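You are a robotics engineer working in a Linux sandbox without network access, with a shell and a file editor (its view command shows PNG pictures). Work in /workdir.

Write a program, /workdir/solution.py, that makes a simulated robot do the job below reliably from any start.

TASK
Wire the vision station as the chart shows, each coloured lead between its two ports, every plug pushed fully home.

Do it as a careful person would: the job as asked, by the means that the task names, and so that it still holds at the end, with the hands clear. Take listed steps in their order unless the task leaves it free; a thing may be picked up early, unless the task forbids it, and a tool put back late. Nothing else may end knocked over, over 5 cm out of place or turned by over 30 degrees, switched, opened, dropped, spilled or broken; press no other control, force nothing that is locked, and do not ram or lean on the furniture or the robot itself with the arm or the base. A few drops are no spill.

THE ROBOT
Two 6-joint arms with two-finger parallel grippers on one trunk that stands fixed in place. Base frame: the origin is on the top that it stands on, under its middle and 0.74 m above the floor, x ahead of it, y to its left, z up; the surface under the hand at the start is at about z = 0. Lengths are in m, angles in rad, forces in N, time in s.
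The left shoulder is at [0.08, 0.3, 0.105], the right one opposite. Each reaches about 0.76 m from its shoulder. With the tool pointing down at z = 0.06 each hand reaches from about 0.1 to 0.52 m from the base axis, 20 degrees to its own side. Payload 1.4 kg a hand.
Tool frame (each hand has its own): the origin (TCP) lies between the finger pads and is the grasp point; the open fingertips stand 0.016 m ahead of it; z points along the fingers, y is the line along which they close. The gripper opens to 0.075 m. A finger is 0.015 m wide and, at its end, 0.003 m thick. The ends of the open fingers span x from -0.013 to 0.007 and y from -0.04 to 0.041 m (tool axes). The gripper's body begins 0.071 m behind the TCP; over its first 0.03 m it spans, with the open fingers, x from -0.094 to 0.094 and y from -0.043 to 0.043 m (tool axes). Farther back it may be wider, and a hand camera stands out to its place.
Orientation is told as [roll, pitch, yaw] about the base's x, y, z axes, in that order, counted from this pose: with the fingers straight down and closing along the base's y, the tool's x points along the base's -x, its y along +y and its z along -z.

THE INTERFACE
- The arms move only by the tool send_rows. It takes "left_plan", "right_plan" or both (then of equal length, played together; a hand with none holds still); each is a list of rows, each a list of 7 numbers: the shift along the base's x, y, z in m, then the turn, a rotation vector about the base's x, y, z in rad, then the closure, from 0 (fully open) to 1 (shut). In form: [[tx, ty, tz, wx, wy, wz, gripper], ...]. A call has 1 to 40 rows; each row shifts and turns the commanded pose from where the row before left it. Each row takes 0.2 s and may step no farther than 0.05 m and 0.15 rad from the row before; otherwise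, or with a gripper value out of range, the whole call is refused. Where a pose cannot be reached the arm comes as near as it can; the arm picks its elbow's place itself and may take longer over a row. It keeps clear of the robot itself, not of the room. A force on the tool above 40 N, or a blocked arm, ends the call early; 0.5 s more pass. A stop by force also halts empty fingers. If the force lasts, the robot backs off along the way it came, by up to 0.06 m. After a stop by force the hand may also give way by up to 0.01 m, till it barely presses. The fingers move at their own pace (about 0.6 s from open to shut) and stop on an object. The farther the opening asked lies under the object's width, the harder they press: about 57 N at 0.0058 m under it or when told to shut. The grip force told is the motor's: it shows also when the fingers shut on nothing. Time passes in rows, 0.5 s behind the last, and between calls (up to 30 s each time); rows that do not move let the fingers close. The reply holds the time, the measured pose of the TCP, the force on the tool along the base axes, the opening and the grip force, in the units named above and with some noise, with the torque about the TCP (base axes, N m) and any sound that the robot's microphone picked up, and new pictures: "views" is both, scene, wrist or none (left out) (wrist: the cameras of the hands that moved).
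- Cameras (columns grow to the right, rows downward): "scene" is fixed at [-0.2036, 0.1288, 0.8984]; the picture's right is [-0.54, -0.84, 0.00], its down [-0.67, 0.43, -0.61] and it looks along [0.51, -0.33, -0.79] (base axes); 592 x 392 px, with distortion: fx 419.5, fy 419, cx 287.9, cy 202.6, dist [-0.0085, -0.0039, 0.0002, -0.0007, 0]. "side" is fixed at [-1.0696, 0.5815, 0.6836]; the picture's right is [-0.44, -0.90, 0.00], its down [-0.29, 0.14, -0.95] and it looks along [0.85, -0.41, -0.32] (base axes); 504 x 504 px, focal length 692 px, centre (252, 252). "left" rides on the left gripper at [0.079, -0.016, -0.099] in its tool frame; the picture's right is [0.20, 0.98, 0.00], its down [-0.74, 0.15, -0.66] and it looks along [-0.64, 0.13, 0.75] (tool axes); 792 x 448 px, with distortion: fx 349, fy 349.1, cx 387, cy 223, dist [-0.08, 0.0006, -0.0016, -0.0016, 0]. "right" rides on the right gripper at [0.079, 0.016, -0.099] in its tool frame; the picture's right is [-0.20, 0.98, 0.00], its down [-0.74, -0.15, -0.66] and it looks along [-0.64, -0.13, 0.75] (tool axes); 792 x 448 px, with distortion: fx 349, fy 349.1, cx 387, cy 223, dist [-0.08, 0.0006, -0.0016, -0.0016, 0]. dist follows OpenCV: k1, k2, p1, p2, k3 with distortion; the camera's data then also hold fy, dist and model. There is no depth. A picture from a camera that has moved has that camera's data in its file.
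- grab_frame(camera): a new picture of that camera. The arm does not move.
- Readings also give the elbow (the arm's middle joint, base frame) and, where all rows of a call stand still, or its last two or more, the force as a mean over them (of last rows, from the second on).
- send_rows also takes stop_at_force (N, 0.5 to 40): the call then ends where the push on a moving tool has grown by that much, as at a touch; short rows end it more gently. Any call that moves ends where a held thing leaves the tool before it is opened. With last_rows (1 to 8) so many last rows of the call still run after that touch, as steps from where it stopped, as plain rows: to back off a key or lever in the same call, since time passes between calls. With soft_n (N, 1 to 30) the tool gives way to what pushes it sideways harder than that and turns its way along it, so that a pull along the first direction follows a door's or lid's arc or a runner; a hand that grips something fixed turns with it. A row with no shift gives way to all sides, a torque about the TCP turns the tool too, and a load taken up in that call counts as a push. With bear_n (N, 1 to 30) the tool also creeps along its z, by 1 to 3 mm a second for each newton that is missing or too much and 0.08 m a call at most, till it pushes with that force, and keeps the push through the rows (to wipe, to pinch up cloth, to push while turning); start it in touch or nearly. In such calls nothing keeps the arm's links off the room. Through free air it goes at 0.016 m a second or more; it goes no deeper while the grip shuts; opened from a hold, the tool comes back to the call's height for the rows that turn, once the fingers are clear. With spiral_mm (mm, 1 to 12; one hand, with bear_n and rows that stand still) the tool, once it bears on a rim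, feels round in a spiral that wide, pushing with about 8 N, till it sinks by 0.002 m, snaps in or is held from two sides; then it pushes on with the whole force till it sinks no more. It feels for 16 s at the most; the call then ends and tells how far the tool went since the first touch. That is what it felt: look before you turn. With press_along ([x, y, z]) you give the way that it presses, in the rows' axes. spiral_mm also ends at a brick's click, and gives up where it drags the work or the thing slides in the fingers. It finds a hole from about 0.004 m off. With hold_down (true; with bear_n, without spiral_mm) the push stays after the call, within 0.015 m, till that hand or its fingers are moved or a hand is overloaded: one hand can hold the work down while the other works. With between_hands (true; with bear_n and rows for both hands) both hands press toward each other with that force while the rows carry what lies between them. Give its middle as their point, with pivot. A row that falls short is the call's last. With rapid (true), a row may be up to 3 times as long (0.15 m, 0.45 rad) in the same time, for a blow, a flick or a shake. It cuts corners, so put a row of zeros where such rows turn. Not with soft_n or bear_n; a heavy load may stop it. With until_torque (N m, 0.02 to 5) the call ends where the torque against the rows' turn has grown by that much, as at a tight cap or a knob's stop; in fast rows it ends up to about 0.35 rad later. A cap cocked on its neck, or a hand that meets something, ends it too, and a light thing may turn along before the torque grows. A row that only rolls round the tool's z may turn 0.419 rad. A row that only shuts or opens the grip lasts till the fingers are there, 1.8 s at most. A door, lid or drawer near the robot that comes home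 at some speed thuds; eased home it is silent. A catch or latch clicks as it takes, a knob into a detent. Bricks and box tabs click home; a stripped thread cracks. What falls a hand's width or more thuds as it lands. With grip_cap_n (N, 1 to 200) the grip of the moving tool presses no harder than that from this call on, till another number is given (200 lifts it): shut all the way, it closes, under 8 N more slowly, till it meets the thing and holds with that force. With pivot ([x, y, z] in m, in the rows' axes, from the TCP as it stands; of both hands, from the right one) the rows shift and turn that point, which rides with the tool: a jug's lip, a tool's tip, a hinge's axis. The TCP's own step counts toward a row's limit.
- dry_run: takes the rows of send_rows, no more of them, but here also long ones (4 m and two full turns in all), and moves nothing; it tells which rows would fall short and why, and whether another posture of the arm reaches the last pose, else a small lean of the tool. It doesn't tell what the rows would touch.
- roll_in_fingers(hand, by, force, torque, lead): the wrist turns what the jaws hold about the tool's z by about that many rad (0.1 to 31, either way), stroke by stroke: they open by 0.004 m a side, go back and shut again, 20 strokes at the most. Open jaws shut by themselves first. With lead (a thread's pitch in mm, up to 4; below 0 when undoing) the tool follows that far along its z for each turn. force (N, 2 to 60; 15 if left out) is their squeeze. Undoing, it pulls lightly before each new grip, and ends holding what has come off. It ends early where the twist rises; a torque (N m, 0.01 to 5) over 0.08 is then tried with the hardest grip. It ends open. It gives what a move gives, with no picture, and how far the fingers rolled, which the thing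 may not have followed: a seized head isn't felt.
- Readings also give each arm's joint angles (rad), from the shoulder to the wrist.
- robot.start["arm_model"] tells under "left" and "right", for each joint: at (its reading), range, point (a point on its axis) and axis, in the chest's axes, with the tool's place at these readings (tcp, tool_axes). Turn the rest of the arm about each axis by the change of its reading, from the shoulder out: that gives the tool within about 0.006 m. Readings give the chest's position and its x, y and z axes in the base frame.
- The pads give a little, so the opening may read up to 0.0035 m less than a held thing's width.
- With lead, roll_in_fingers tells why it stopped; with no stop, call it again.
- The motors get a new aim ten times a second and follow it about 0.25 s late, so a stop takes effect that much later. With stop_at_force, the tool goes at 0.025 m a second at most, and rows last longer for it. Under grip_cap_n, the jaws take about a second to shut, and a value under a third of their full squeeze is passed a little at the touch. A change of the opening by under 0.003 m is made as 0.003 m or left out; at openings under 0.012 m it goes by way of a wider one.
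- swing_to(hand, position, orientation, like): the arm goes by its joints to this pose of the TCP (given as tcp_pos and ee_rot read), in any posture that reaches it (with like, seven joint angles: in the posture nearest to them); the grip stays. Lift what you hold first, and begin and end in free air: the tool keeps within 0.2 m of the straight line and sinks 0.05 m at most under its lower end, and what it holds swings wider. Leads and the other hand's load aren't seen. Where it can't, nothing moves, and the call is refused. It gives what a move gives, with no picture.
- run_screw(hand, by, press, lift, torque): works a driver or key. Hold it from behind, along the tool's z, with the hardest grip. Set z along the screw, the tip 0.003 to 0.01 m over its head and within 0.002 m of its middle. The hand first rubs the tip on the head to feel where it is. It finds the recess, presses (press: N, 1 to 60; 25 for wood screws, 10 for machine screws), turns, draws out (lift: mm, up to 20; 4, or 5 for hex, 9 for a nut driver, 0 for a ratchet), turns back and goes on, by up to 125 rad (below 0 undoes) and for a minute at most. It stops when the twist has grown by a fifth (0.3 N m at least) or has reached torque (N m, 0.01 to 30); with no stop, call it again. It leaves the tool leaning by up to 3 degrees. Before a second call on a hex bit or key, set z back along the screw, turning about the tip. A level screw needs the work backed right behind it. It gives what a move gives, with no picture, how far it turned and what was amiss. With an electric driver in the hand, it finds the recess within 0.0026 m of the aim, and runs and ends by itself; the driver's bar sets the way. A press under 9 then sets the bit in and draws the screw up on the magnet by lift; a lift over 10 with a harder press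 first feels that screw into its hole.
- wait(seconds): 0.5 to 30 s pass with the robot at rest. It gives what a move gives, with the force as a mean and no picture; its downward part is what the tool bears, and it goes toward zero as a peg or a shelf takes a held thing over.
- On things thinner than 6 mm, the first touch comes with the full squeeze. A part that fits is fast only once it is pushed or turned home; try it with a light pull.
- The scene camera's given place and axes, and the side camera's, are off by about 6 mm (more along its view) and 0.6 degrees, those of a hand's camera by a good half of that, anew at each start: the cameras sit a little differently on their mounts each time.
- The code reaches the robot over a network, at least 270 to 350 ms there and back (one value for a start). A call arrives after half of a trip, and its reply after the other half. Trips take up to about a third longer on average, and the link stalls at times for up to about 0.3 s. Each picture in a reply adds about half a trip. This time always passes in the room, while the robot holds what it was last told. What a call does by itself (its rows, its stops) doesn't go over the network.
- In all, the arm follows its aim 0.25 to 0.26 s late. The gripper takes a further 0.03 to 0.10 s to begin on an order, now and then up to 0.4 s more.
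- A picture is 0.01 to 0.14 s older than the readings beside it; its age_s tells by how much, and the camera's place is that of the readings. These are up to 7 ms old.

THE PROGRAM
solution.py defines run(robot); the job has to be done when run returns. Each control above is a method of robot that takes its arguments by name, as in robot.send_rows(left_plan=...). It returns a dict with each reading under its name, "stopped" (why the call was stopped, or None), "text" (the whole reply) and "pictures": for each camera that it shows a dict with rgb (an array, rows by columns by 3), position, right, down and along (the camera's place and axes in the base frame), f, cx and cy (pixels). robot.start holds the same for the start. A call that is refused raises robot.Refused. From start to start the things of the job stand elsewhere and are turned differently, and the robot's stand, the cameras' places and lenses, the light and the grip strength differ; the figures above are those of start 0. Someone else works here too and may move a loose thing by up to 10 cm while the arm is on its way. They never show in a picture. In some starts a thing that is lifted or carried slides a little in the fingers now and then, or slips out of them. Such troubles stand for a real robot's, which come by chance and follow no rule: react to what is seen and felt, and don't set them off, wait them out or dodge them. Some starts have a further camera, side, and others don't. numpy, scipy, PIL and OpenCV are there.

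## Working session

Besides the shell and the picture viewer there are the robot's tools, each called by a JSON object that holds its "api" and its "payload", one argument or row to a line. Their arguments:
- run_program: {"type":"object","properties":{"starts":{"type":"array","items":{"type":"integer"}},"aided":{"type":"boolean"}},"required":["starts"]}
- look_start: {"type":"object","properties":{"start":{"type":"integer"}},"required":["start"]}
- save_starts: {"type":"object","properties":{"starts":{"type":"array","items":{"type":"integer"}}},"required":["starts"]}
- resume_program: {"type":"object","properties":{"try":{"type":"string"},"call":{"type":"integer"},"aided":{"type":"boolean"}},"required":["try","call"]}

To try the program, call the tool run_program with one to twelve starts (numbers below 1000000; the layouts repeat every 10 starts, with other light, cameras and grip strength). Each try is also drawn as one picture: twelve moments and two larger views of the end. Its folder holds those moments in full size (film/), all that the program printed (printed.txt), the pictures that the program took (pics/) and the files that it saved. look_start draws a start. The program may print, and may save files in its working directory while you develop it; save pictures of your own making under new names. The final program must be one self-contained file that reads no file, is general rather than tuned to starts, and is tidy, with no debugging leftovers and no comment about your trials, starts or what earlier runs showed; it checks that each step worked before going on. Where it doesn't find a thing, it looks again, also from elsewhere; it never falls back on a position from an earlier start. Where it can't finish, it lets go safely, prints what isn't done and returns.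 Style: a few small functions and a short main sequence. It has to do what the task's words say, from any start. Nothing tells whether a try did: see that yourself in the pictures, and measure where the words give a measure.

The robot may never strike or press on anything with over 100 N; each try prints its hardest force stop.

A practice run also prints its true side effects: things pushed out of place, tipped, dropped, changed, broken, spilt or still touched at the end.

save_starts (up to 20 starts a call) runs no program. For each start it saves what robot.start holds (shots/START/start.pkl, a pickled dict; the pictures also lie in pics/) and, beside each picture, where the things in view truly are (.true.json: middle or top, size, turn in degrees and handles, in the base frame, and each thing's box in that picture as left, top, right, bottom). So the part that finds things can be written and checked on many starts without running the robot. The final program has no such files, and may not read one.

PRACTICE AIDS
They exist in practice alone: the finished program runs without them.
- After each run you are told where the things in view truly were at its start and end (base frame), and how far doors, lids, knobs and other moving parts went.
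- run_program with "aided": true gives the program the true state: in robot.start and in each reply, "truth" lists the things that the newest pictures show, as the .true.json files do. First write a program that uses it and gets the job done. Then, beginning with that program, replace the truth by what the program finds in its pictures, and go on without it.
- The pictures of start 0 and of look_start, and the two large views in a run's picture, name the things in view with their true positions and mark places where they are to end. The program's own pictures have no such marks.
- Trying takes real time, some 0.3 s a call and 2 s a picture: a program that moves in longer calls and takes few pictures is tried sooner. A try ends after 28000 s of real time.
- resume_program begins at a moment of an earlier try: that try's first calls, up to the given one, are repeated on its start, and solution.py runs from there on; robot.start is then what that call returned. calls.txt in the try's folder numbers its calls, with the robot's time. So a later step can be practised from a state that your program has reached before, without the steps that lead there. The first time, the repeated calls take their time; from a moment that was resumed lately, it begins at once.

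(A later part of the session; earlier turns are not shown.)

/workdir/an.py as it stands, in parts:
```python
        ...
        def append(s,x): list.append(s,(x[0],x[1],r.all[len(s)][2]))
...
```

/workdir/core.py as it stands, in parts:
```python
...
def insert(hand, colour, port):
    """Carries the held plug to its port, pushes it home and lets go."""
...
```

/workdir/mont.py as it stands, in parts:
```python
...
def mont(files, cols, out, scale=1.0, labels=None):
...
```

```bash
cd /workdir && sed -n 760,1040p core.py; cat exp6.py exp7.py rec.py an.py summ.sh solution.py
```

```text
OPENING, HOVER, TILT, STANDOFF = 0.034, 0.04, 0.65, 0.008
HELD = (0.003, 0.001, 0.003, 0.012, 0.14, 0.012)
SEATED = (0.004, 0.0005, 0.0005, 0.01, 0.015, 0.01)


def grasp(tilt, back=0.022, facing=False):
    """Tool pose in the plug's frame; the hand leans back over the cable, or over the nose."""
    return hand_pose((-back, 0, 0.01), np.pi * facing, tilt)


def room_to_pick(hand, T):
    return min(hand.room_at(T, OPENING), hand.room_at(raised(T, HOVER), OPENING))


def room_to_insert(hand, port, hold):
    gaps = 0, NOSES[PORTS[port][1]] + STANDOFF
    return min(hand.room_at(hand.socket(port, gap) @ hold, 0.022) for gap in gaps)


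def times_tried(hand, T):
    return sum(np.linalg.norm(step_between(T, other) / np.repeat((0.02, 0.12), 3)) < 1 for other in hand.tried)


def direct_grasps(hand, plug, port):
    """Grasps that serve both to pick the plug up and to push it in, with their cost."""
    for tilt, back in itertools.product(np.arange(0.35, 0.81, 0.05), (0.022, 0.026)):
        hold = grasp(tilt, back)
        room = min(room_to_pick(hand, plug @ hold), room_to_insert(hand, port, hold))
        if room > 0.0015:
            yield (0.1 * abs(tilt - TILT) + 3 * back + 15 * max(0.006 - room, 0)
                   + 0.1 * times_tried(hand, plug @ hold)), hold


def close_on(hand, target, thinnest, thickest):
    hand.move(target, 0.004, free=False)
    hand.arm.set_width(0, rows=5)
    if not thinnest < hand.arm.width < thickest:
        raise Trouble("the fingers did not close on it")


def pick(hand, colour, plug, hold):
    """From above the plug: finds it again, takes it and lifts it."""
    hand.tried.append(plug @ hold)
    view = hand.eye.look()
    near = [T for T in lying_plugs(view, hand.bench_colours(view, colour))
            if np.linalg.norm(T[:3, 3] - plug[:3, 3]) < 0.02 and T[:3, 0] @ plug[:3, 0] > 0.93]
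    if not near:
        raise Trouble("the plug is no longer where it was")
    plug = levelled(near[0])
    hand.settle(raised(plug @ hold, 0.012), 0.002)
    view = hand.eye.look()
    T, quality = fit_plug(view, colour_map(view, colour), plug, LYING)
    plug = levelled(T) if quality > 0.5 else plug
    close_on(hand, plug @ hold, 0.013, 0.0185)
    hand.held = inv(hold)
    hand.move(raised(plug @ hold, 0.05))


def see_held(hand, colour):
    """Measures how the plug sits in the fingers."""
    view = hand.eye.look()
    if hand.arm.width < 0.012:
        raise Trouble("the plug slipped out")
    tool, colours = hand.eye.tool(), colour_map(view, colour)
    x, _, z = apply(hand.held, MIDDLE)
    pitch = np.arctan2(-hand.held[2, 0], hand.held[0, 0])
    guess = tool @ pose((x, 0, z), (0, pitch, 0)) @ pose(-MIDDLE, (np.pi * (hand.held[1, 1] < 0), 0, 0))
    T, quality = fit_plug(view, colours, guess, HELD, held=True)
    if quality < 0.75:
        starts = [(dx, 0, dz, 0, turn, 0) for dx in (-0.004, 0.004) for dz in (-0.004, 0.004) for turn in (-0.25, 0.25)]
        T, quality = max([(T, quality)] + [fit_plug(view, colours, guess, HELD, start=start, held=True)
                                           for start in starts], key=lambda fit: fit[1])
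    if quality > 0.62:
        hand.held = inv(tool) @ T
    return quality > 0.62


def plug_place(hand, port):
    """Where the held plug stands, seen from its seat: inward, sideways, up."""
    return (inv(hand.socket(port)) @ hand.eye.tool() @ hand.held)[:3, 3]


def aim(hand, colour, port):
    """Brings the nose up against the port's mouth."""
    nose = NOSES[PORTS[port][1]]
    for gap in (STANDOFF, 0.004, 0.003):
        hand.move(hand.socket(port, nose + gap) @ inv(hand.held), 0.005)
        see_held(hand, colour)
        if room_to_insert(hand, port, inv(hand.held)) < 0:
            raise Trouble("the plug has slid in the fingers")
        if gap < STANDOFF and np.hypot(*plug_place(hand, port)[1:]) < 0.001:
            break
    hand.move(hand.socket(port, nose - 0.003) @ inv(hand.held), 0.003, free=False)


def bear(hand, port, force):
    """Leans on the held plug with a force (inward, sideways, up), keeping it in line with the port."""
    arm = hand.arm
    target = hand.socket(port, -plug_place(hand, port)[0] - 0.0005 * min(force[0], 4))
    q = hand.as_read(arm.ik(target @ inv(hand.held), arm.q)[0])
    command = arm.lean(q, apply(target, (0.008, 0, 0)), target[:3, :3] @ force)
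    arm.send([(arm.command + command) / 2, command])


def push(hand, colour, port):
    """Steers the nose off the rim under a light touch, then pushes ever harder till it snaps."""
    force, hand.arm.heard = np.array([2.0, 0, 0]), ""
    for _ in range(24):
        bear(hand, port, force)
        see_held(hand, colour)
        depth, *miss = plug_place(hand, port)
        off = np.hypot(*np.divide(miss, (0.001, 0.0006)))
        entered = depth > 0.0025 - NOSES[PORTS[port][1]]
        if "snap" in hand.arm.heard or force[0] > 31 or off > 8:
            break
        if off < 1 or off < 2.5 and (entered or np.hypot(*force[1:]) > 4):
            force = force * (1, 0.5, 0.5) + (3, 0, 0)
        else:
            force = np.r_[min(force[0] + 1, 4), force[1:] - 0.7 * np.divide(miss, np.hypot(*miss))]
    bear(hand, port, np.zeros(3))
    see_held(hand, colour)
    return "snap" in hand.arm.heard and np.abs(plug_place(hand, port)).max() < 0.003


def release(hand, width):
    hand.arm.set_width(width, rows=3)
    hand.held = None
    hand.move(raised(hand.eye.tool(), HOVER))


def insert(hand, colour, port):
    """Carries the held plug to its port, pushes it home and lets go."""
    see_held(hand, colour)
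    for aside in (0, 0.07, -0.07):
        stage = hand.socket(port, 0.03) @ pose((0, aside, 0.03))
        if hand.go(stage @ inv(hand.held)) and see_held(hand, colour):
            break
    if not hand.go(hand.socket(port, NOSES[PORTS[port][1]] + STANDOFF) @ inv(hand.held)):
        raise Trouble("there is no way to the port")
    for _ in range(3):
        aim(hand, colour, port)
        if push(hand, colour, port):
            hand.seated.add(port)
            release(hand, 0.026)
            return
    raise Trouble("the plug does not go in")


def rests(hand, ports):
    """Poses on the bench, in front of these ports, where a plug can be put down."""
    xs = [PORTS[port][0] for port in ports]
    for yaw, y, x in itertools.product((0, -0.7, 0.7, -1.4, 1.4), (-0.08, -0.11), np.linspace(*xs, 5)[[2, 1, 3, 0, 4]]):
        yield hand.eye.station() @ pose((x, y, 0.009), (0, 0, np.pi / 2 + yaw))


def put_down(hand, colour):
    """Lays the held plug on the bench, nose toward the station if it can."""
    for rest in rests(hand, CHART[colour]):
        T = rest @ inv(hand.held)
        if room_to_pick(hand, T) > 0.008 and hand.go(raised(T, 0.05)):
            hand.move(T, free=False)
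            break
    release(hand, OPENING)


def connect(hand, colour, ports, plugs, cable):
    """Plugs in one end, if any lies so that it can be taken straight to its port."""
    options = []
    for plug in plugs:
        cable_on_left = len(cable) and apply(inv(plug), cable)[:, 1].mean() > 0
        port = ports[-1 if cable_on_left else 0]
        x, y, _ = apply(inv(hand.eye.station()), plug[:3, 3])
        options += [(cost + abs(x) / 2 - min(y, 0), plug, port, hold) for cost, hold in direct_grasps(hand, plug, port)]
    for _, plug, port, hold in sorted(options, key=lambda option: option[0])[:8]:
        if hand.go(raised(plug @ hold, HOVER), plug @ hold):
            pick(hand, colour, plug, hold)
            insert(hand, colour, port)
            return True
    return False


def bring_plug(hand, colour, plugs):
    """Moves a plug that lies awkwardly to the front of the station, with any grasp."""
    for facing, tilt, plug in itertools.product((False, True), (0.3, 0.6, 0.1, 0.9, -0.2), plugs):
        hold = grasp(tilt, 0.01 if facing else 0.022, facing)
        T = plug @ hold
        if times_tried(hand, T) < 2 and room_to_pick(hand, T) > 0.002 and hand.go(raised(T, HOVER), T):
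            pick(hand, colour, plug, hold)
            see_held(hand, colour)
            put_down(hand, colour)
            return True
    return False


def tow(hand, colour, ports, plugs, cable):
    """Draws the lead to the front of the station by its cable."""
    for port in set(CHART[colour]) - set(ports):
        cable = cable[np.linalg.norm(cable - hand.socket(port)[:3, 3], axis=1) > 0.15]
    x = np.mean([PORTS[port][0] for port in CHART[colour]])
    goal = apply(hand.eye.station(), (0.7 * x, -0.16, 0))
    for point in sorted(cable[::5], key=lambda p: -np.linalg.norm(p - goal)):
        around = cable[np.linalg.norm(cable - point, axis=1) < 0.012]
        if len(around) < 8 or any(np.linalg.norm(apply(T, MIDDLE) - point) < 0.05 for T in plugs):
            continue
        along = np.linalg.svd(around - around.mean(0))[2][0]
        for tilt, sign in itertools.product((0.2, 0.5, 0.8), (1, -1)):
            yaw = np.arctan2(sign * along[1], sign * along[0])
            start, end = (hand_pose((*p[:2], 0.015), yaw, tilt) for p in (around.mean(0), goal))
            if (min(room_to_pick(hand, T) for T in (start, end)) > 0.008 and hand.go(raised(start, HOVER))):
                close_on(hand, start, 0.001, 0.008)
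                hand.move(raised(start, HOVER))
                if hand.go(raised(end, HOVER)):
                    hand.move(raised(end, 0.005))
                release(hand, OPENING)
                return True
    return False


def recover(hand, colour):
    """Frees the hand after a step that failed."""
    try:
        if hand.held is not None and hand.arm.width > 0.012:
            put_down(hand, colour)
        else:
            release(hand, OPENING if hand.eye.tool()[2, 3] < 0.1 else 0.026)
    except Trouble:
        hand.held = None
        hand.arm.set_width(OPENING, rows=3)


def wire(hand, colour):
    for _ in range(5):
        ports = [port for port in CHART[colour] if port not in hand.seated]
        if not ports:
            return
        try:
            plugs, cable = search(hand, colour, ports)
            if not (connect(hand, colour, ports, plugs, cable) or bring_plug(hand, colour, plugs)
                    or tow(hand, colour, ports, plugs, cable)):
                return
        except Trouble as trouble:
            print(f"{colour} lead: {trouble}")
            recover(hand, colour)


def seat_of(hand, colour, port):
    """How far the plug is seen to stand out of its port; None where no plug is seen there."""
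    x = PORTS[port][0]
    for aside, y, yaw in ((0, -0.03, 0), (-0.04, -0.04, -0.8), (0.04, -0.04, 0.8)):
        if hand.go(hand.before_station(x + aside, y - 0.02, 0.11, 0.35, yaw)):
            view = hand.eye.look()
            T, quality = fit_plug(view, colour_map(view, colour), hand.socket(port), SEATED)
            print("   seat", port, yaw, round(quality, 2), (1e3 * (inv(hand.socket(port)) @ T)[:3, 3]).round(1))
    return 0


def inspect(hand):
    """Looks at the seated plugs and strikes off those that are not home."""
    hand.arm.set_width(0.05)
    for port, colour in sorted(((port, colour) for colour in CHART for port in CHART[colour]), key=lambda p: PORTS[p[0]]):
        if port in hand.seated:
            seat_of(hand, colour, port)


def run(robot):
    hand = Hand(robot)
    survey(hand)
    for colour in list(CHART) * 2:
        wire(hand, colour)
    inspect(hand)
    hand.go(hand.before_station(0, -0.12, 0.15, 0.3))
    print("seated", len(hand.seated))
"""dev: core.run with logging"""
import core, functools, time, rec, pickle, shutil
from core import *
from an import six
def stp(hand,T):
    S=inv(hand.eye.station())@T; return '(%.0f %.0f %.0f y%.0f)'%(*(S[:3,3]*1e3),np.degrees(np.arctan2(S[1,0],S[0,0]))-90)
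def tilt(hold): return round(float(np.arctan2(abs(hold[0,2]),-hold[2,2])),2)
def f1(v): return '('+' '.join('%.1f'%x for x in v)+')'
R=None; SN={}
def P(*a): print('[%d]'%len(R.log),*a)
def wrap(obj,name,pre=None,post=None):
    f=getattr(obj,name,None)
    if f is None: return
    @functools.wraps(f)
    def g(*a,**k):
        if pre: pre(*a,**k)
        r=f(*a,**k)
        if post: post(r,*a,**k)
        return r
    setattr(obj,name,g)
def snap(h,*a,**k): SN[len(R.log)]=rec.freeze(h)
wrap(core,'search',pre=snap,post=lambda r,h,c,ports,*a:P('search',c,ports,*[stp(h,T) for T in r[0]],len(r[1])))
wrap(core,'pick',pre=lambda h,c,p,hold:P(' pick',stp(h,p),'tilt',tilt(hold)))
wrap(core,'insert',pre=lambda h,c,port:(snap(h),P(' insert',port,'width',h.arm.width)))
ST=dict(port=None,force=None,n=0,max=0,steer=0)
def last_force(h,port):
    for n,k,r in R.log[::-1]:
        if r and 'right_wrist_force' in r: return np.array(r['right_wrist_force'])@h.socket(port)[:3,:3]
def postheld(r,h,*a):
    if ST['port'] and ST['force'] is not None:
        F=last_force(h,ST['port']); ST['max']=max(ST['max'],-F[0]); ST['n']+=1; ST['steer']+=ST['force'][0]<4.5
        P('    . cmd',f1(ST['force']),'F',f1(F),'at',f1(six(inv(h.socket(ST['port']))@h.eye.tool()@h.held)),'' if r else 'UNSEEN',h.eye.seen,h.arm.heard)
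    else: P('  . held',r,f1(six(grasp(TILT)@h.held)),'seen',h.eye.seen)
wrap(core,'see_held',post=postheld)
def prepush(h,c,port): ST.update(port=port,force=None,n=0,max=0,steer=0,aimed=plug_place(h,port)*1e3)
def postpush(r,h,c,port): ST['port']=None; P('  PUSH',port,r,'aimed',f1(ST['aimed']),'end',f1(plug_place(h,port)*1e3),'steps',ST['n'],'light',ST['steer'],'Fmax %.0f'%ST['max'],h.arm.heard)
wrap(core,'push',pre=prepush,post=postpush)
wrap(core,'bear',pre=lambda h,port,force:ST.update(force=force))
for n in ('put_down','bring_plug','tow','recover','inspect'): wrap(core,n,pre=lambda *a,n=n,**k:(ST.update(port=None),P(' >',n)))
wrap(core.Hand,'go',post=lambda r,h,goal,*a:r or P('  no route',stp(h,goal@DOWN)))
wrap(core.Arm,'can_follow',post=lambda r,arm,*a:r or P('  dry run refuses',R.log[-1][2]['text'][28:130]))
def run(robot,main=None):
    global R; R=robot; t=time.process_time()
    if isinstance(robot,rec.Rec): shutil.copy('/workdir/core.py','core_used.py')
    try: (main or core.run)(robot)
    finally:
        if isinstance(robot,rec.Rec): pickle.dump(SN,open('snaps.pkl','wb'))
    print('cpu',round(time.process_time()-t))
"""dev: resume"""
import core, rec, pickle, exp6
from core import *
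from exp6 import f1
def main(robot):
    h=rec.thaw(pickle.load(open('/workdir/runs/014_start0/snaps.pkl','rb'))[14],robot); arm=h.arm
    arm.set_width(0.017)
    for port,tilts in (('BEACON',(0.5,0.65,0.75)),('SENSOR',(0.4,0.6)),('IN 1',(0.35,0.5,0.65)),('CAMERA',(0.3,0.5)),('LIGHT',(0.25,0.4))):
        for tilt in tilts:
            x=PORTS[port][0]
            if not h.go(h.before_station(x,-0.06,0.052,tilt)): continue
            h.eye.look(); y=-0.05
            for k in range(14):
                h.move(h.before_station(x,y,0.052,tilt),0.003,free=y<-0.04); h.eye.look()
                T=inv(h.eye.station())@h.eye.tool()
                if y-T[1,3]>0.007: break
                y+=0.005
            print(port,tilt,'stops at',f1(T[:3,3]*1e3),'tilt %.2f'%np.arctan2(T[1,2],-T[2,2]),'model clearance %.1f'%(1e3*h.clearance(h.eye.tool(),0.017)),'F',f1(exp6.last_force(h,port)))
            h.move(h.before_station(x,-0.06,0.052,tilt))
def run(robot): exp6.run(robot,main)
"""dev: record / replay robot calls"""
import pickle, numpy as np, cv2, os, sys
np.set_printoptions(precision=4,suppress=True,linewidth=200)
class Rec:
    def __init__(s,robot): s._r=robot; s.start=robot.start; s.Refused=robot.Refused; s.log=[]
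    def __getattr__(s,n):
        def f(**kw):
            r=getattr(s._r,n)(**kw); s.log.append((n,kw,r)); return r
        return f
    def save(s):
        def slim(r):
            r=dict(r); r['pictures']={c:{**p,'rgb':cv2.imencode('.png',p['rgb'])[1]} for c,p in (r.get('pictures') or {}).items()}; return r
        pickle.dump(dict(start=slim(s.start),log=[(n,k,slim(r)) for n,k,r in s.log]),open('rec.pkl','wb'))
class End(BaseException): pass
def fat(r):
    r=dict(r); r['pictures']={c:{**p,'rgb':cv2.imdecode(p['rgb'],1)} for c,p in r['pictures'].items()}; return r
class Replay:
    Refused=RuntimeError
    def __init__(s,d):
        L=pickle.load(open(d+'/rec.pkl','rb')); s.start=fat(L['start']); s.all=L['log']; s.log=[]
    def __getattr__(s,n):
        def f(**kw):
            k=len(s.log)
            if k>=len(s.all) or s.all[k][0]!=n: raise End((k,n))
            s.log.append((n,kw,None)); return fat(s.all[k][2])
        return f
def freeze(hand):
    robot=hand.arm.robot; hand.arm.robot=None; b=pickle.dumps(hand); hand.arm.robot=robot; return b
def thaw(b,robot):
    hand=pickle.loads(b); hand.arm.robot=robot; return hand
"""dev: replay a run and collect the views"""
import sys, importlib, io, contextlib, numpy as np, cv2
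import rec, core
from core import *
from mont import mont
def replay(d,mod,quiet=True):
    m=importlib.import_module(mod); views=[]
    old=core.Tracker.look
    def look(s,*a,**k):
        v=old(s,*a,**k); v.tool=s.tool(); v.station=s.station(); v.n=len(s.arm.robot.log); v.x=s.x.copy(); v.width=s.arm.width; v.truth=s.arm.robot.all[v.n-1][2].get('truth'); views.append(v); return v
    core.Tracker.look=look
    r=rec.Replay(d)
    class L(list):
        def append(s,x): list.append(s,(x[0],x[1],r.all[len(s)][2]))
    r.log=L()
    with contextlib.redirect_stdout(io.StringIO() if quiet else sys.stdout):
        try: m.run(r)
        except rec.End: pass
    core.Tracker.look=old
    return views
def zoom(v,T,k=8,half=45,extra=None):
    c=v.project(apply(T,MIDDLE)).astype(int)-half
    im=cv2.warpAffine(v.rgb[...,::-1].clip(0,255).astype(np.uint8),np.array([[k,0,-c[0]*k+(k-1)/2],[0,k,-c[1]*k+(k-1)/2]],float),(2*half*k,2*half*k),flags=cv2.INTER_CUBIC)
    pts,n=plug_outline(v,T)
    for p in v.project(apply(T,pts)): cv2.circle(im,tuple(((p-c)*k+(k-1)/2).astype(int)),1,(0,255,255),-1)
    if extra is not None:
        for p in extra: cv2.circle(im,tuple(((p-c)*k+(k-1)/2).astype(int)),2,(0,0,255),-1)
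    return im
def six(T): return np.r_[T[:3,3]*1e3,np.degrees(turn_of(T[:3,:3]))].round(1)
#!/bin/bash
# compact log of runs
for d in "$@"; do echo "== $d"; grep -v ' \. ' $d/printed.txt | grep -v "^   seat" | grep -v "insert .* width 0.016" | uniq | cut -c1-135 | sed "s/'//g"; done
import sys
sys.path.insert(0,'/workdir')
import rec, exp6
def run(robot):
    r=rec.Rec(robot)
    try: exp6.run(r)
    finally: r.save()
```

```bash
cd /workdir && ./summ.sh runs/017_start1 | cut -c1-125 | head -120; ls runs/017_start1
```

```text
== runs/017_start1
[20] search green [CAMERA, LAN] (-180 -90 6 y13) (-18 -58 6 y8) 380
[22]  pick (-18 -58 6 y8) tilt 0.65
[29]  insert LAN width 0.0159
green lead: stopped in row 2 (right hand): the arm was blocked; the commanded pose is now the measured one
[60]  > recover
[60]  > put_down
[82]   no route (330 -80 140 y-17)
[85] search green [CAMERA, LAN] (-184 -89 6 y25) 1502
[87]  pick (-184 -89 6 y25) tilt 0.65
[130]   PUSH CAMERA True aimed (-12.9 0.6 -2.0) end (-1.5 0.4 0.5) steps 12 light 8 Fmax 17 snap
[147]   no route (330 -80 140 y-17)
[153] search green [LAN] 1718
[153]  > bring_plug
[153]  > tow
green lead: the fingers did not close on it
[157]  > recover
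[174]   no route (330 -80 140 y-17)
[180] search green [LAN] 1697
[180]  > bring_plug
[180]  > tow
green lead: the fingers did not close on it
[184]  > recover
[201]   no route (330 -80 140 y-17)
[207] search green [LAN] 1700
[207]  > bring_plug
[207]  > tow
green lead: the fingers did not close on it
[211]  > recover
[216] search blue [USB, BEACON] (-30 -159 6 y38) (121 -65 7 y26) 243
[218]  pick (121 -65 7 y26) tilt 0.7
[257]   PUSH BEACON True aimed (-9.2 -1.6 -1.9) end (-0.9 0.0 0.3) steps 10 light 6 Fmax 15 snap
[265] search blue [USB] (-29 -158 6 y58) 682
[267]  pick (-29 -158 6 y58) tilt 0.65
[302]   PUSH USB True aimed (-7.3 0.4 0.2) end (0.8 -0.2 0.1) steps 8 light 2 Fmax 22 snap
[322]   no route (330 -80 140 y-17)
[325] search red [LIGHT, OUT 2] (-434 -23 6 y34) 996
[325]  > bring_plug
[325]  > tow
[341] search red [LIGHT, OUT 2] (-164 -72 6 y-247) (-171 -107 6 y47) 643
[343]  pick (-171 -107 6 y47) tilt 0.65
red lead: the plug is no longer where it was
[344]  > recover
[349] search red [LIGHT, OUT 2] (-169 -107 6 y42) (-164 -73 7 y-245) 182
[351]  pick (-169 -107 6 y42) tilt 0.75
[374]   PUSH LIGHT False aimed (-23.2 -27.9 -13.2) end (-30.7 -23.0 -6.4) steps 2 light 2 Fmax 2 
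[385]   PUSH LIGHT False aimed (-26.1 -21.9 -14.4) end (-38.2 -18.1 -5.9) steps 2 light 2 Fmax 0 
[396]   PUSH LIGHT False aimed (-25.5 -20.2 -14.0) end (-34.4 -17.3 -6.5) steps 2 light 2 Fmax 2 
red lead: the plug does not go in
[396]  > recover
[396]  > put_down
[407] search red [LIGHT, OUT 2] (-156 -23 6 y79) (-183 -58 9 y8) 537
[409]  pick (-183 -58 9 y8) tilt 0.65
red lead: the fingers did not close on it
[417]  > recover
[425] search red [LIGHT, OUT 2] (-150 -14 6 y43) (-189 -46 6 y4) 760
[427]  pick (-189 -46 6 y4) tilt 0.75
[471]   PUSH LIGHT True aimed (-8.5 -0.5 -2.1) end (0.3 -0.2 -0.2) steps 12 light 7 Fmax 17 snap
[479]   no route (330 -80 140 y-17)
[494] search yellow [IN 1, SENSOR] (439 116 6 y12) 505
[494]  > bring_plug
[494]  > tow
[507] search yellow [IN 1, SENSOR] (103 -47 6 y-56) (150 -41 6 y-11) 483
[509]  pick (103 -47 6 y-56) tilt 0.65
[515]  insert IN 1 width 0.0159
[558]   PUSH IN 1 True aimed (-10.0 1.3 -3.4) end (0.2 -0.0 0.4) steps 15 light 9 Fmax 15 snap
[563] search yellow [SENSOR] (159 -46 6 y15) 55
[565]  pick (159 -46 6 y15) tilt 0.65
[591]   PUSH SENSOR False aimed (-33.8 37.5 -11.8) end (-39.6 36.0 -10.0) steps 2 light 2 Fmax 0 
[602]   PUSH SENSOR False aimed (-34.9 36.2 -10.1) end (-40.8 34.2 -8.5) steps 2 light 2 Fmax 0 
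[613]   PUSH SENSOR False aimed (-10.4 14.6 -1.8) end (-10.6 14.3 -4.5) steps 2 light 2 Fmax 0 
yellow lead: the plug does not go in
[613]  > recover
[613]  > put_down
[621]   no route (330 -80 140 y-17)
[630] search yellow [SENSOR] (183 -72 14 y-19) 1155
[632]  pick (183 -72 14 y-19) tilt 0.65
yellow lead: the plug is no longer where it was
[633]  > recover
[638]   no route (330 -80 140 y-17)
[641] search yellow [SENSOR] (188 -70 9 y-7) 481
[643]  pick (188 -70 9 y-7) tilt 0.65
yellow lead: the plug is no longer where it was
[644]  > recover
[649] search green [LAN] (-98 -86 6 y-31) 394
[651]  pick (-98 -86 6 y-31) tilt 0.65
[690]   PUSH LAN True aimed (-11.6 0.3 0.5) end (1.0 -0.1 -0.1) steps 9 light 4 Fmax 19 snap
[695] search red [OUT 2] (-153 -3 6 y38) 380
[695]  > bring_plug
[695]  > tow
[708] search red [OUT 2] (-28 -99 6 y-40) 474
[710]  pick (-28 -99 6 y-40) tilt 0.65
[717]  insert OUT 2 width 0.0159
[750]   PUSH OUT 2 True aimed (-9.2 0.3 -1.3) end (-1.6 0.5 0.3) steps 10 light 5 Fmax 20 snap
[755]   no route (330 -80 140 y-17)
[758] search yellow [SENSOR] (189 -67 6 y-6) 510
[760]  pick (189 -67 6 y-6) tilt 0.8
[768]  insert SENSOR width 0.0159
[788]   PUSH SENSOR False aimed (-11.8 16.8 -6.4) end (-11.6 16.9 -7.3) steps 2 light 2 Fmax 0 
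[799]   PUSH SENSOR False aimed (-11.3 13.8 -4.5) end (-10.2 13.9 -4.8) steps 2 light 2 Fmax 1 
[844]   PUSH SENSOR True aimed (-10.7 6.5 -2.5) end (-2.5 -0.3 0.2) steps 19 light 13 Fmax 17 snap
[846]  > inspect
[906]   no route (200 -60 110 y46)
[912]   no route (276 -60 110 y46)
seated 8
cpu 66
calls.txt
core_used.py
film
film.png
pics
printed.txt
rec.pkl
snaps.pkl
solution.py
```

View /workdir/runs/017_start1/film.png

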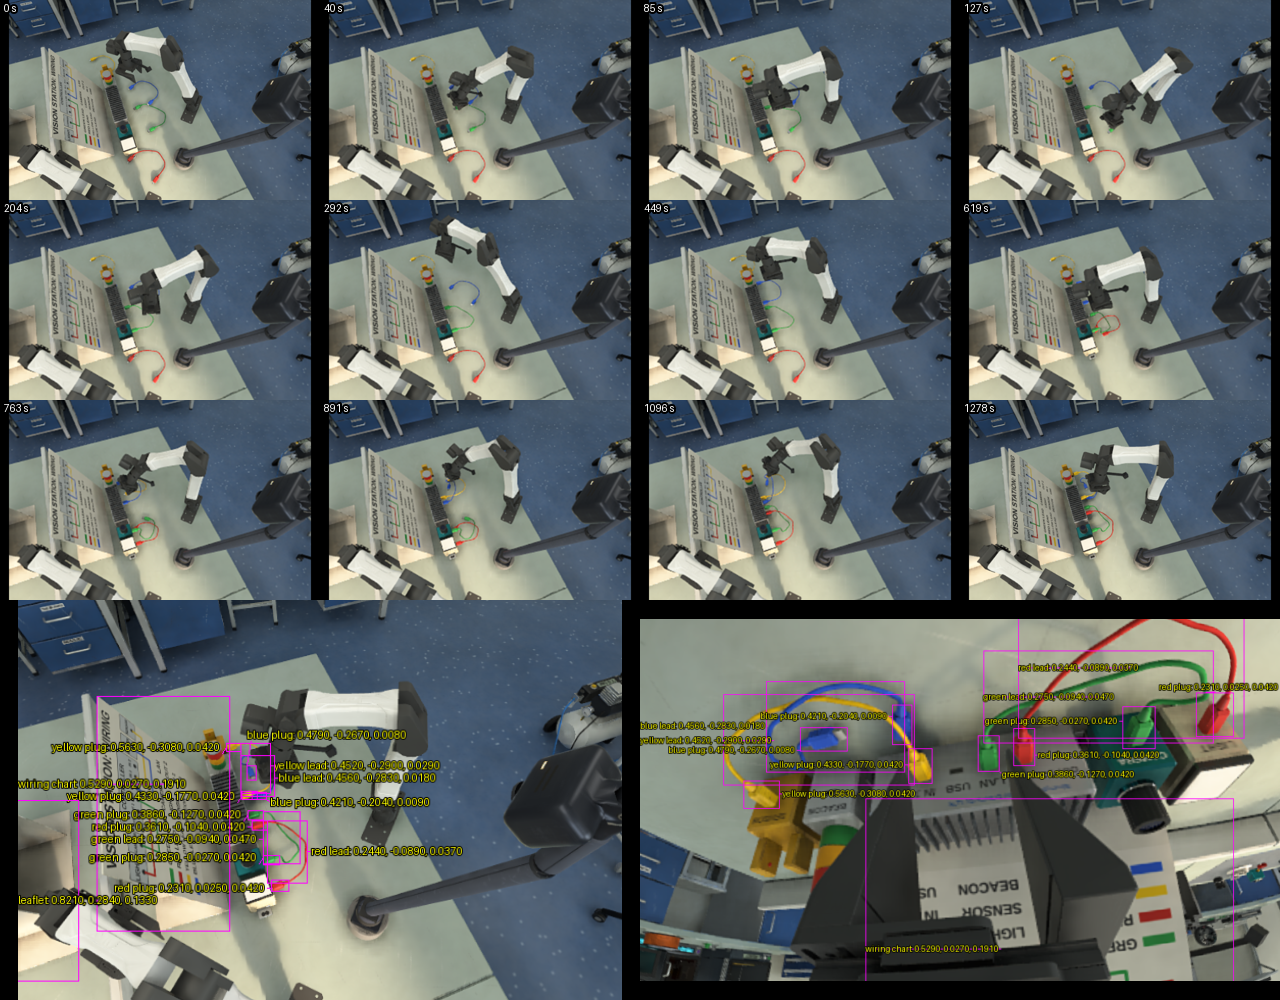

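```bash
cd /workdir && ls runs/017_start1/film | head -20; ls runs/017_start1/pics | wc -l; ls runs/017_start1/pics | sed -n 1,10p; cat mont.py; sed -n '/\[351\]/,/\[396\]/p' runs/017_start1/printed.txt | cut -c1-150
```

```text
00_0s.png
01_40s.png
02_85s.png
03_127s.png
04_204s.png
05_292s.png
06_449s.png
07_619s.png
08_763s.png
09_891s.png
10_1096s.png
11_1278s.png
642
000_left.json
000_left.png
000_right.json
000_right.png
000_scene.json
000_scene.png
000_side.json
000_side.png
002_right.json
002_right.png
import sys, cv2, numpy as np
def mont(files, cols, out, scale=1.0, labels=None):
    ims=[cv2.imread(f) if isinstance(f,str) else f for f in files]
    h=max(i.shape[0] for i in ims if i is not None); w=max(i.shape[1] for i in ims if i is not None)
    h=int(h*scale); w=int(w*scale)
    rows=(len(ims)+cols-1)//cols
    M=np.zeros((rows*h,cols*w,3),np.uint8)
    for k,i in enumerate(ims):
        if i is None: continue
        i=cv2.resize(i,None,fx=scale,fy=scale,interpolation=cv2.INTER_CUBIC if scale>1 else cv2.INTER_AREA)[:h,:w]
        lab = labels[k] if labels else (files[k][-30:] if isinstance(files[k],str) else str(k))
        cv2.putText(i,lab,(3,14),0,0.45,(0,255,255),1)
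        M[(k//cols)*h:(k//cols)*h+i.shape[0],(k%cols)*w:(k%cols)*w+i.shape[1]]=i
    cv2.imwrite(out,M)
if __name__=='__main__':
    mont(sys.argv[4:],int(sys.argv[2]),sys.argv[1],float(sys.argv[3]))
[351]  pick (-169 -107 6 y42) tilt 0.75
[357]  insert LIGHT width 0.0161
[358]   . held True (-1.3 -0.0 -1.5 0.4 5.1 -0.3) seen 12
[361]   . held True (-5.0 0.4 -0.6 -0.0 5.9 -0.5) seen 22
[365]   . held True (-5.2 0.5 -0.6 0.2 6.0 -0.4) seen 17
[367]   . held True (-5.6 0.6 -0.6 -0.0 6.4 -0.4) seen 18
[369]   . held True (-4.3 0.4 -0.7 0.2 5.2 -0.3) seen 15
[372]     . cmd (2.0 0.0 0.0) F (0.7 -8.8 -0.1) at (-25.7 -27.2 -5.5 -6.1 2.1 -3.0)  19 
[374]     . cmd (0.0 0.0 0.0) F (-2.0 -7.9 -1.3) at (-30.7 -23.0 -6.4 -3.9 2.4 -2.9)  18 
[374]   PUSH LIGHT False aimed (-23.2 -27.9 -13.2) end (-30.7 -23.0 -6.4) steps 2 light 2 Fmax 2 
[376]   . held True (-4.5 0.3 -0.8 0.6 6.0 -0.5) seen 16
[378]   . held True (-4.0 0.1 -0.9 0.5 5.5 -0.8) seen 18
[380]   . held True (-4.7 0.3 -0.7 0.7 5.7 -0.7) seen 16
[383]     . cmd (2.0 0.0 0.0) F (-0.4 -7.9 -0.8) at (-32.3 -19.7 -6.3 -4.7 3.5 -2.8)  18 
[385]     . cmd (0.0 0.0 0.0) F (1.6 -7.6 -0.7) at (-38.2 -18.1 -5.9 -4.3 2.9 -2.3)  17 
[385]   PUSH LIGHT False aimed (-26.1 -21.9 -14.4) end (-38.2 -18.1 -5.9) steps 2 light 2 Fmax 0 
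[387]   . held True (-5.8 0.4 -0.6 -0.3 6.9 -0.7) seen 19
[389]   . held True (-5.7 0.5 -0.5 -0.1 6.4 -0.5) seen 16
[391]   . held True (-5.5 0.5 -0.6 0.1 6.2 -0.5) seen 17
[394]     . cmd (2.0 0.0 0.0) F (-0.8 -9.5 -0.1) at (-28.0 -19.1 -7.5 -3.5 2.3 -2.8)  18 
[396]     . cmd (0.0 0.0 0.0) F (-1.9 -11.4 -2.3) at (-34.4 -17.3 -6.5 -3.5 3.0 -2.0)  18 
```

```bash
cd /workdir && cat > tmp/pics.py <<'EOF'
import sys,pickle,cv2,numpy as np
sys.path.insert(0,'/workdir')
from mont import mont
d=sys.argv[1]; cols=int(sys.argv[2]); sc=float(sys.argv[3]); calls=list(map(int,sys.argv[4:]))
L=pickle.load(open(d+'/rec.pkl','rb'))['log']
ims=[];labs=[]
for c in calls:
    k=c-1
    while k<len(L)-1 and not L[k][2]['pictures']: k+=1
    p=list(L[k][2]['pictures'].values())[0]
    ims.append(np.ascontiguousarray(cv2.imdecode(p['rgb'],1)[::-1,::-1,::-1])); labs.append(str(k+1))
mont(ims,cols,'/workdir/tmp/m.png',sc,labs)
EOF
python3 tmp/pics.py runs/017_start1 3 0.62 341 349 352 358 361 372 385 407 425
```

```text
(no output)
```

View /workdir/tmp/m.png

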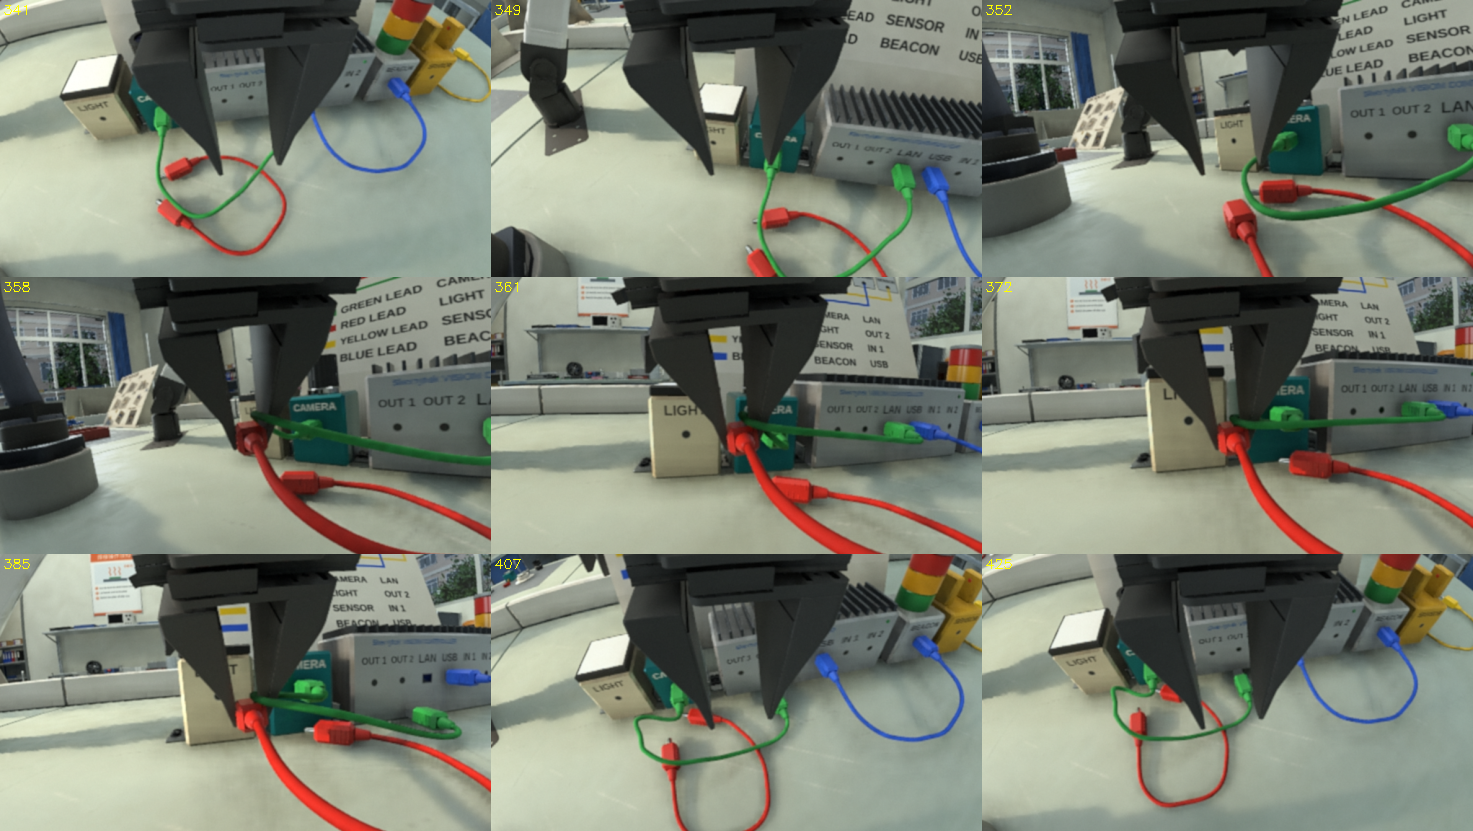

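```bash
cd /workdir && cat tmp/maps.py; ls tmp; python3 -c "
import json
t=json.load(open('shots/1/pics/000_scene.true.json'))
print(json.dumps(t)[:1800])"
```

```text
import sys; sys.path.insert(0,'/workdir')
from an import *
import json,glob
ST={0:(0.401,-0.133,-0.788),1:(0.401,-0.132,-0.785),4:(0.336,-0.064,-0.785),2:(.4242,-.1276,-.7777),3:(.3853,-.1269,-.7756),5:(.3342,-.0578,-.7761),6:(.3483,-.0594,-.7793),7:(.4249,-.1274,-.7836),8:(.3899,-.1339,-.7943),9:(.4066,-.133,-.7908)}
COL=dict(red=(0,0,255),green=(0,160,0),blue=(255,0,0),yellow=(0,190,220))
ims=[]
for s in range(10):
    S=pose((ST[s][0]+0.003,ST[s][1]+0.002,0),(0,0,-np.pi/4)); im=np.full((380,760,3),255,np.uint8)
    def px(p,st=False):
        q=np.array(p,float) if st else apply(inv(S),list(p[:2])+[0]); return (int(380+q[0]*620),int(130-q[1]*620))
    for a,b in ((-.265,-.207),(-.189,-.131),(-.109,.109),(.131,.189),(.207,.265)): cv2.rectangle(im,px((a,0),1),px((b,0.07),1),(90,90,90),-1)
    for c,r in (((0,0),.045),((.06,-.3),.05),((.06,.3),.05)): cv2.circle(im,px(c),int(r*620),(0,0,0),2)
    for r in (.46,.58,.63): cv2.circle(im,px((.06,-.3)),int(r*620),(200,200,200),1)
    cv2.circle(im,px((.4,.3)),25,(200,0,200),1)
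    seen=set()
    for f in glob.glob(f'shots/{s}/pics/*.true.json')+glob.glob(f'shots/{s+10}/pics/*.true.json'):
        for t in json.load(open(f))['things']:
            k=(t['name'],tuple(t['centre']))
            if k in seen: continue
            seen.add(k); n=t['name'].split(); c=np.array(t['centre'])
            if n[-1]=='plug':
                a=np.radians(t['yaw']+90); d=np.array([np.cos(a),np.sin(a),0])
                cv2.line(im,px(c-d*.02),px(c+d*.018),COL[n[0]],9); cv2.line(im,px(c),px(c+d*.028),(0,0,0),1)
            elif n[-1]=='lead': cv2.polylines(im,[np.array([px(p) for p in t['corners']])],False,COL[n[0]],1)
            else:
                a=np.radians(t['yaw']); R=np.array([[np.cos(a),np.sin(a)],[-np.sin(a),np.cos(a)]])
                cv2.polylines(im,[np.array([px(c[:2]+np.array(g)*np.array(t['size'][:2])/2@R) for g in ((1,1),(1,-1),(-1,-1),(-1,1))])],True,(120,120,120),1)
    ims.append(im)
mont(ims,2,'tmp/m.png')
a.png
a1.py
a10.py
a11.py
a12.py
a13.py
a14.py
a2.py
a3.py
a4.py
a5.py
a6.py
a7.py
a8.py
a9.py
b.png
ba0.pkl
core_017.py
core_v1.py
m.png
maps.py
pics.py
snap.py
{"time_s": 0.0, "things": [{"name": "green lead", "centre": [0.226, -0.182, 0.004], "corners": [[0.17, -0.162, 0.002], [0.305, -0.208, 0.004], [0.329, -0.19, 0.008], [0.196, -0.102, 0.008]], "top_z": 0.008, "box": [261, 203, 307, 249]}, {"name": "green plug", "centre": [0.343, -0.169, 0.008], "size": [0.017, 0.016, 0.055], "yaw": -34.0, "tilt": 90, "foot_top_z": [0.0, 0.016], "box": [243, 205, 261, 216]}, {"name": "green plug", "centre": [0.21, -0.08, 0.008], "size": [0.017, 0.016, 0.055], "yaw": -34.0, "tilt": 90, "foot_top_z": [0.0, 0.016], "box": [271, 247, 290, 260]}, {"name": "red lead", "centre": [0.138, 0.053, 0.004], "corners": [[0.078, 0.052, 0.002], [0.197, 0.041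, 0.005], [0.235, 0.084, 0.008], [0.079, 0.119, 0.008]], "top_z": 0.008, "box": [245, 294, 307, 343]}, {"name": "red plug", "centre": [0.24, 0.107, 0.008], "size": [0.017, 0.016, 0.052], "yaw": -13.0, "tilt": 90, "foot_top_z": [0.0, 0.016], "box": [231, 302, 246, 319]}, {"name": "red plug", "centre": [0.084, 0.142, 0.008], "size": [0.017, 0.016, 0.052], "yaw": -13.0, "tilt": 90, "foot_top_z": [0.0, 0.016], "box": [281, 342, 295, 361]}, {"name": "yellow lead", "centre": [0.678, -0.394, 0.004], "corners": [[0.62, -0.364, 0.003], [0.734, -0.429, 0.003], [0.773, -0.389, 0.008], [0.635, -0.31, 0.008]], "top_z": 0.008, "box": [172, 109, 207, 138]}, {"name": "yellow plug", "centre": [0.785, -0.369, 0.008], "size": [0.017, 0.016, 0.052], "yaw": -30.0, "tilt": 90, "foot_top_z": [0.0, 0.016], "box": [158, 112, 172, 120]}, {"name": "blue lead", "centre": [0.344, -0.324, 0.004], "corners": [[0.282, -0.314, 0.003], [0.407, -0.347, 0.003], [0.436, -0.299, 0.008], [0.283, -0.252, 0.008]], "top_z": 0.008, "box": [246, 159, 293, 195]}, {"name": "blue plug", "centre": [0.29, -0.229, 0.008], "size": [0.017, 0.016, 0.051]
```

```bash
cd /workdir && python3 tmp/maps.py
```

```text
(no output)
```

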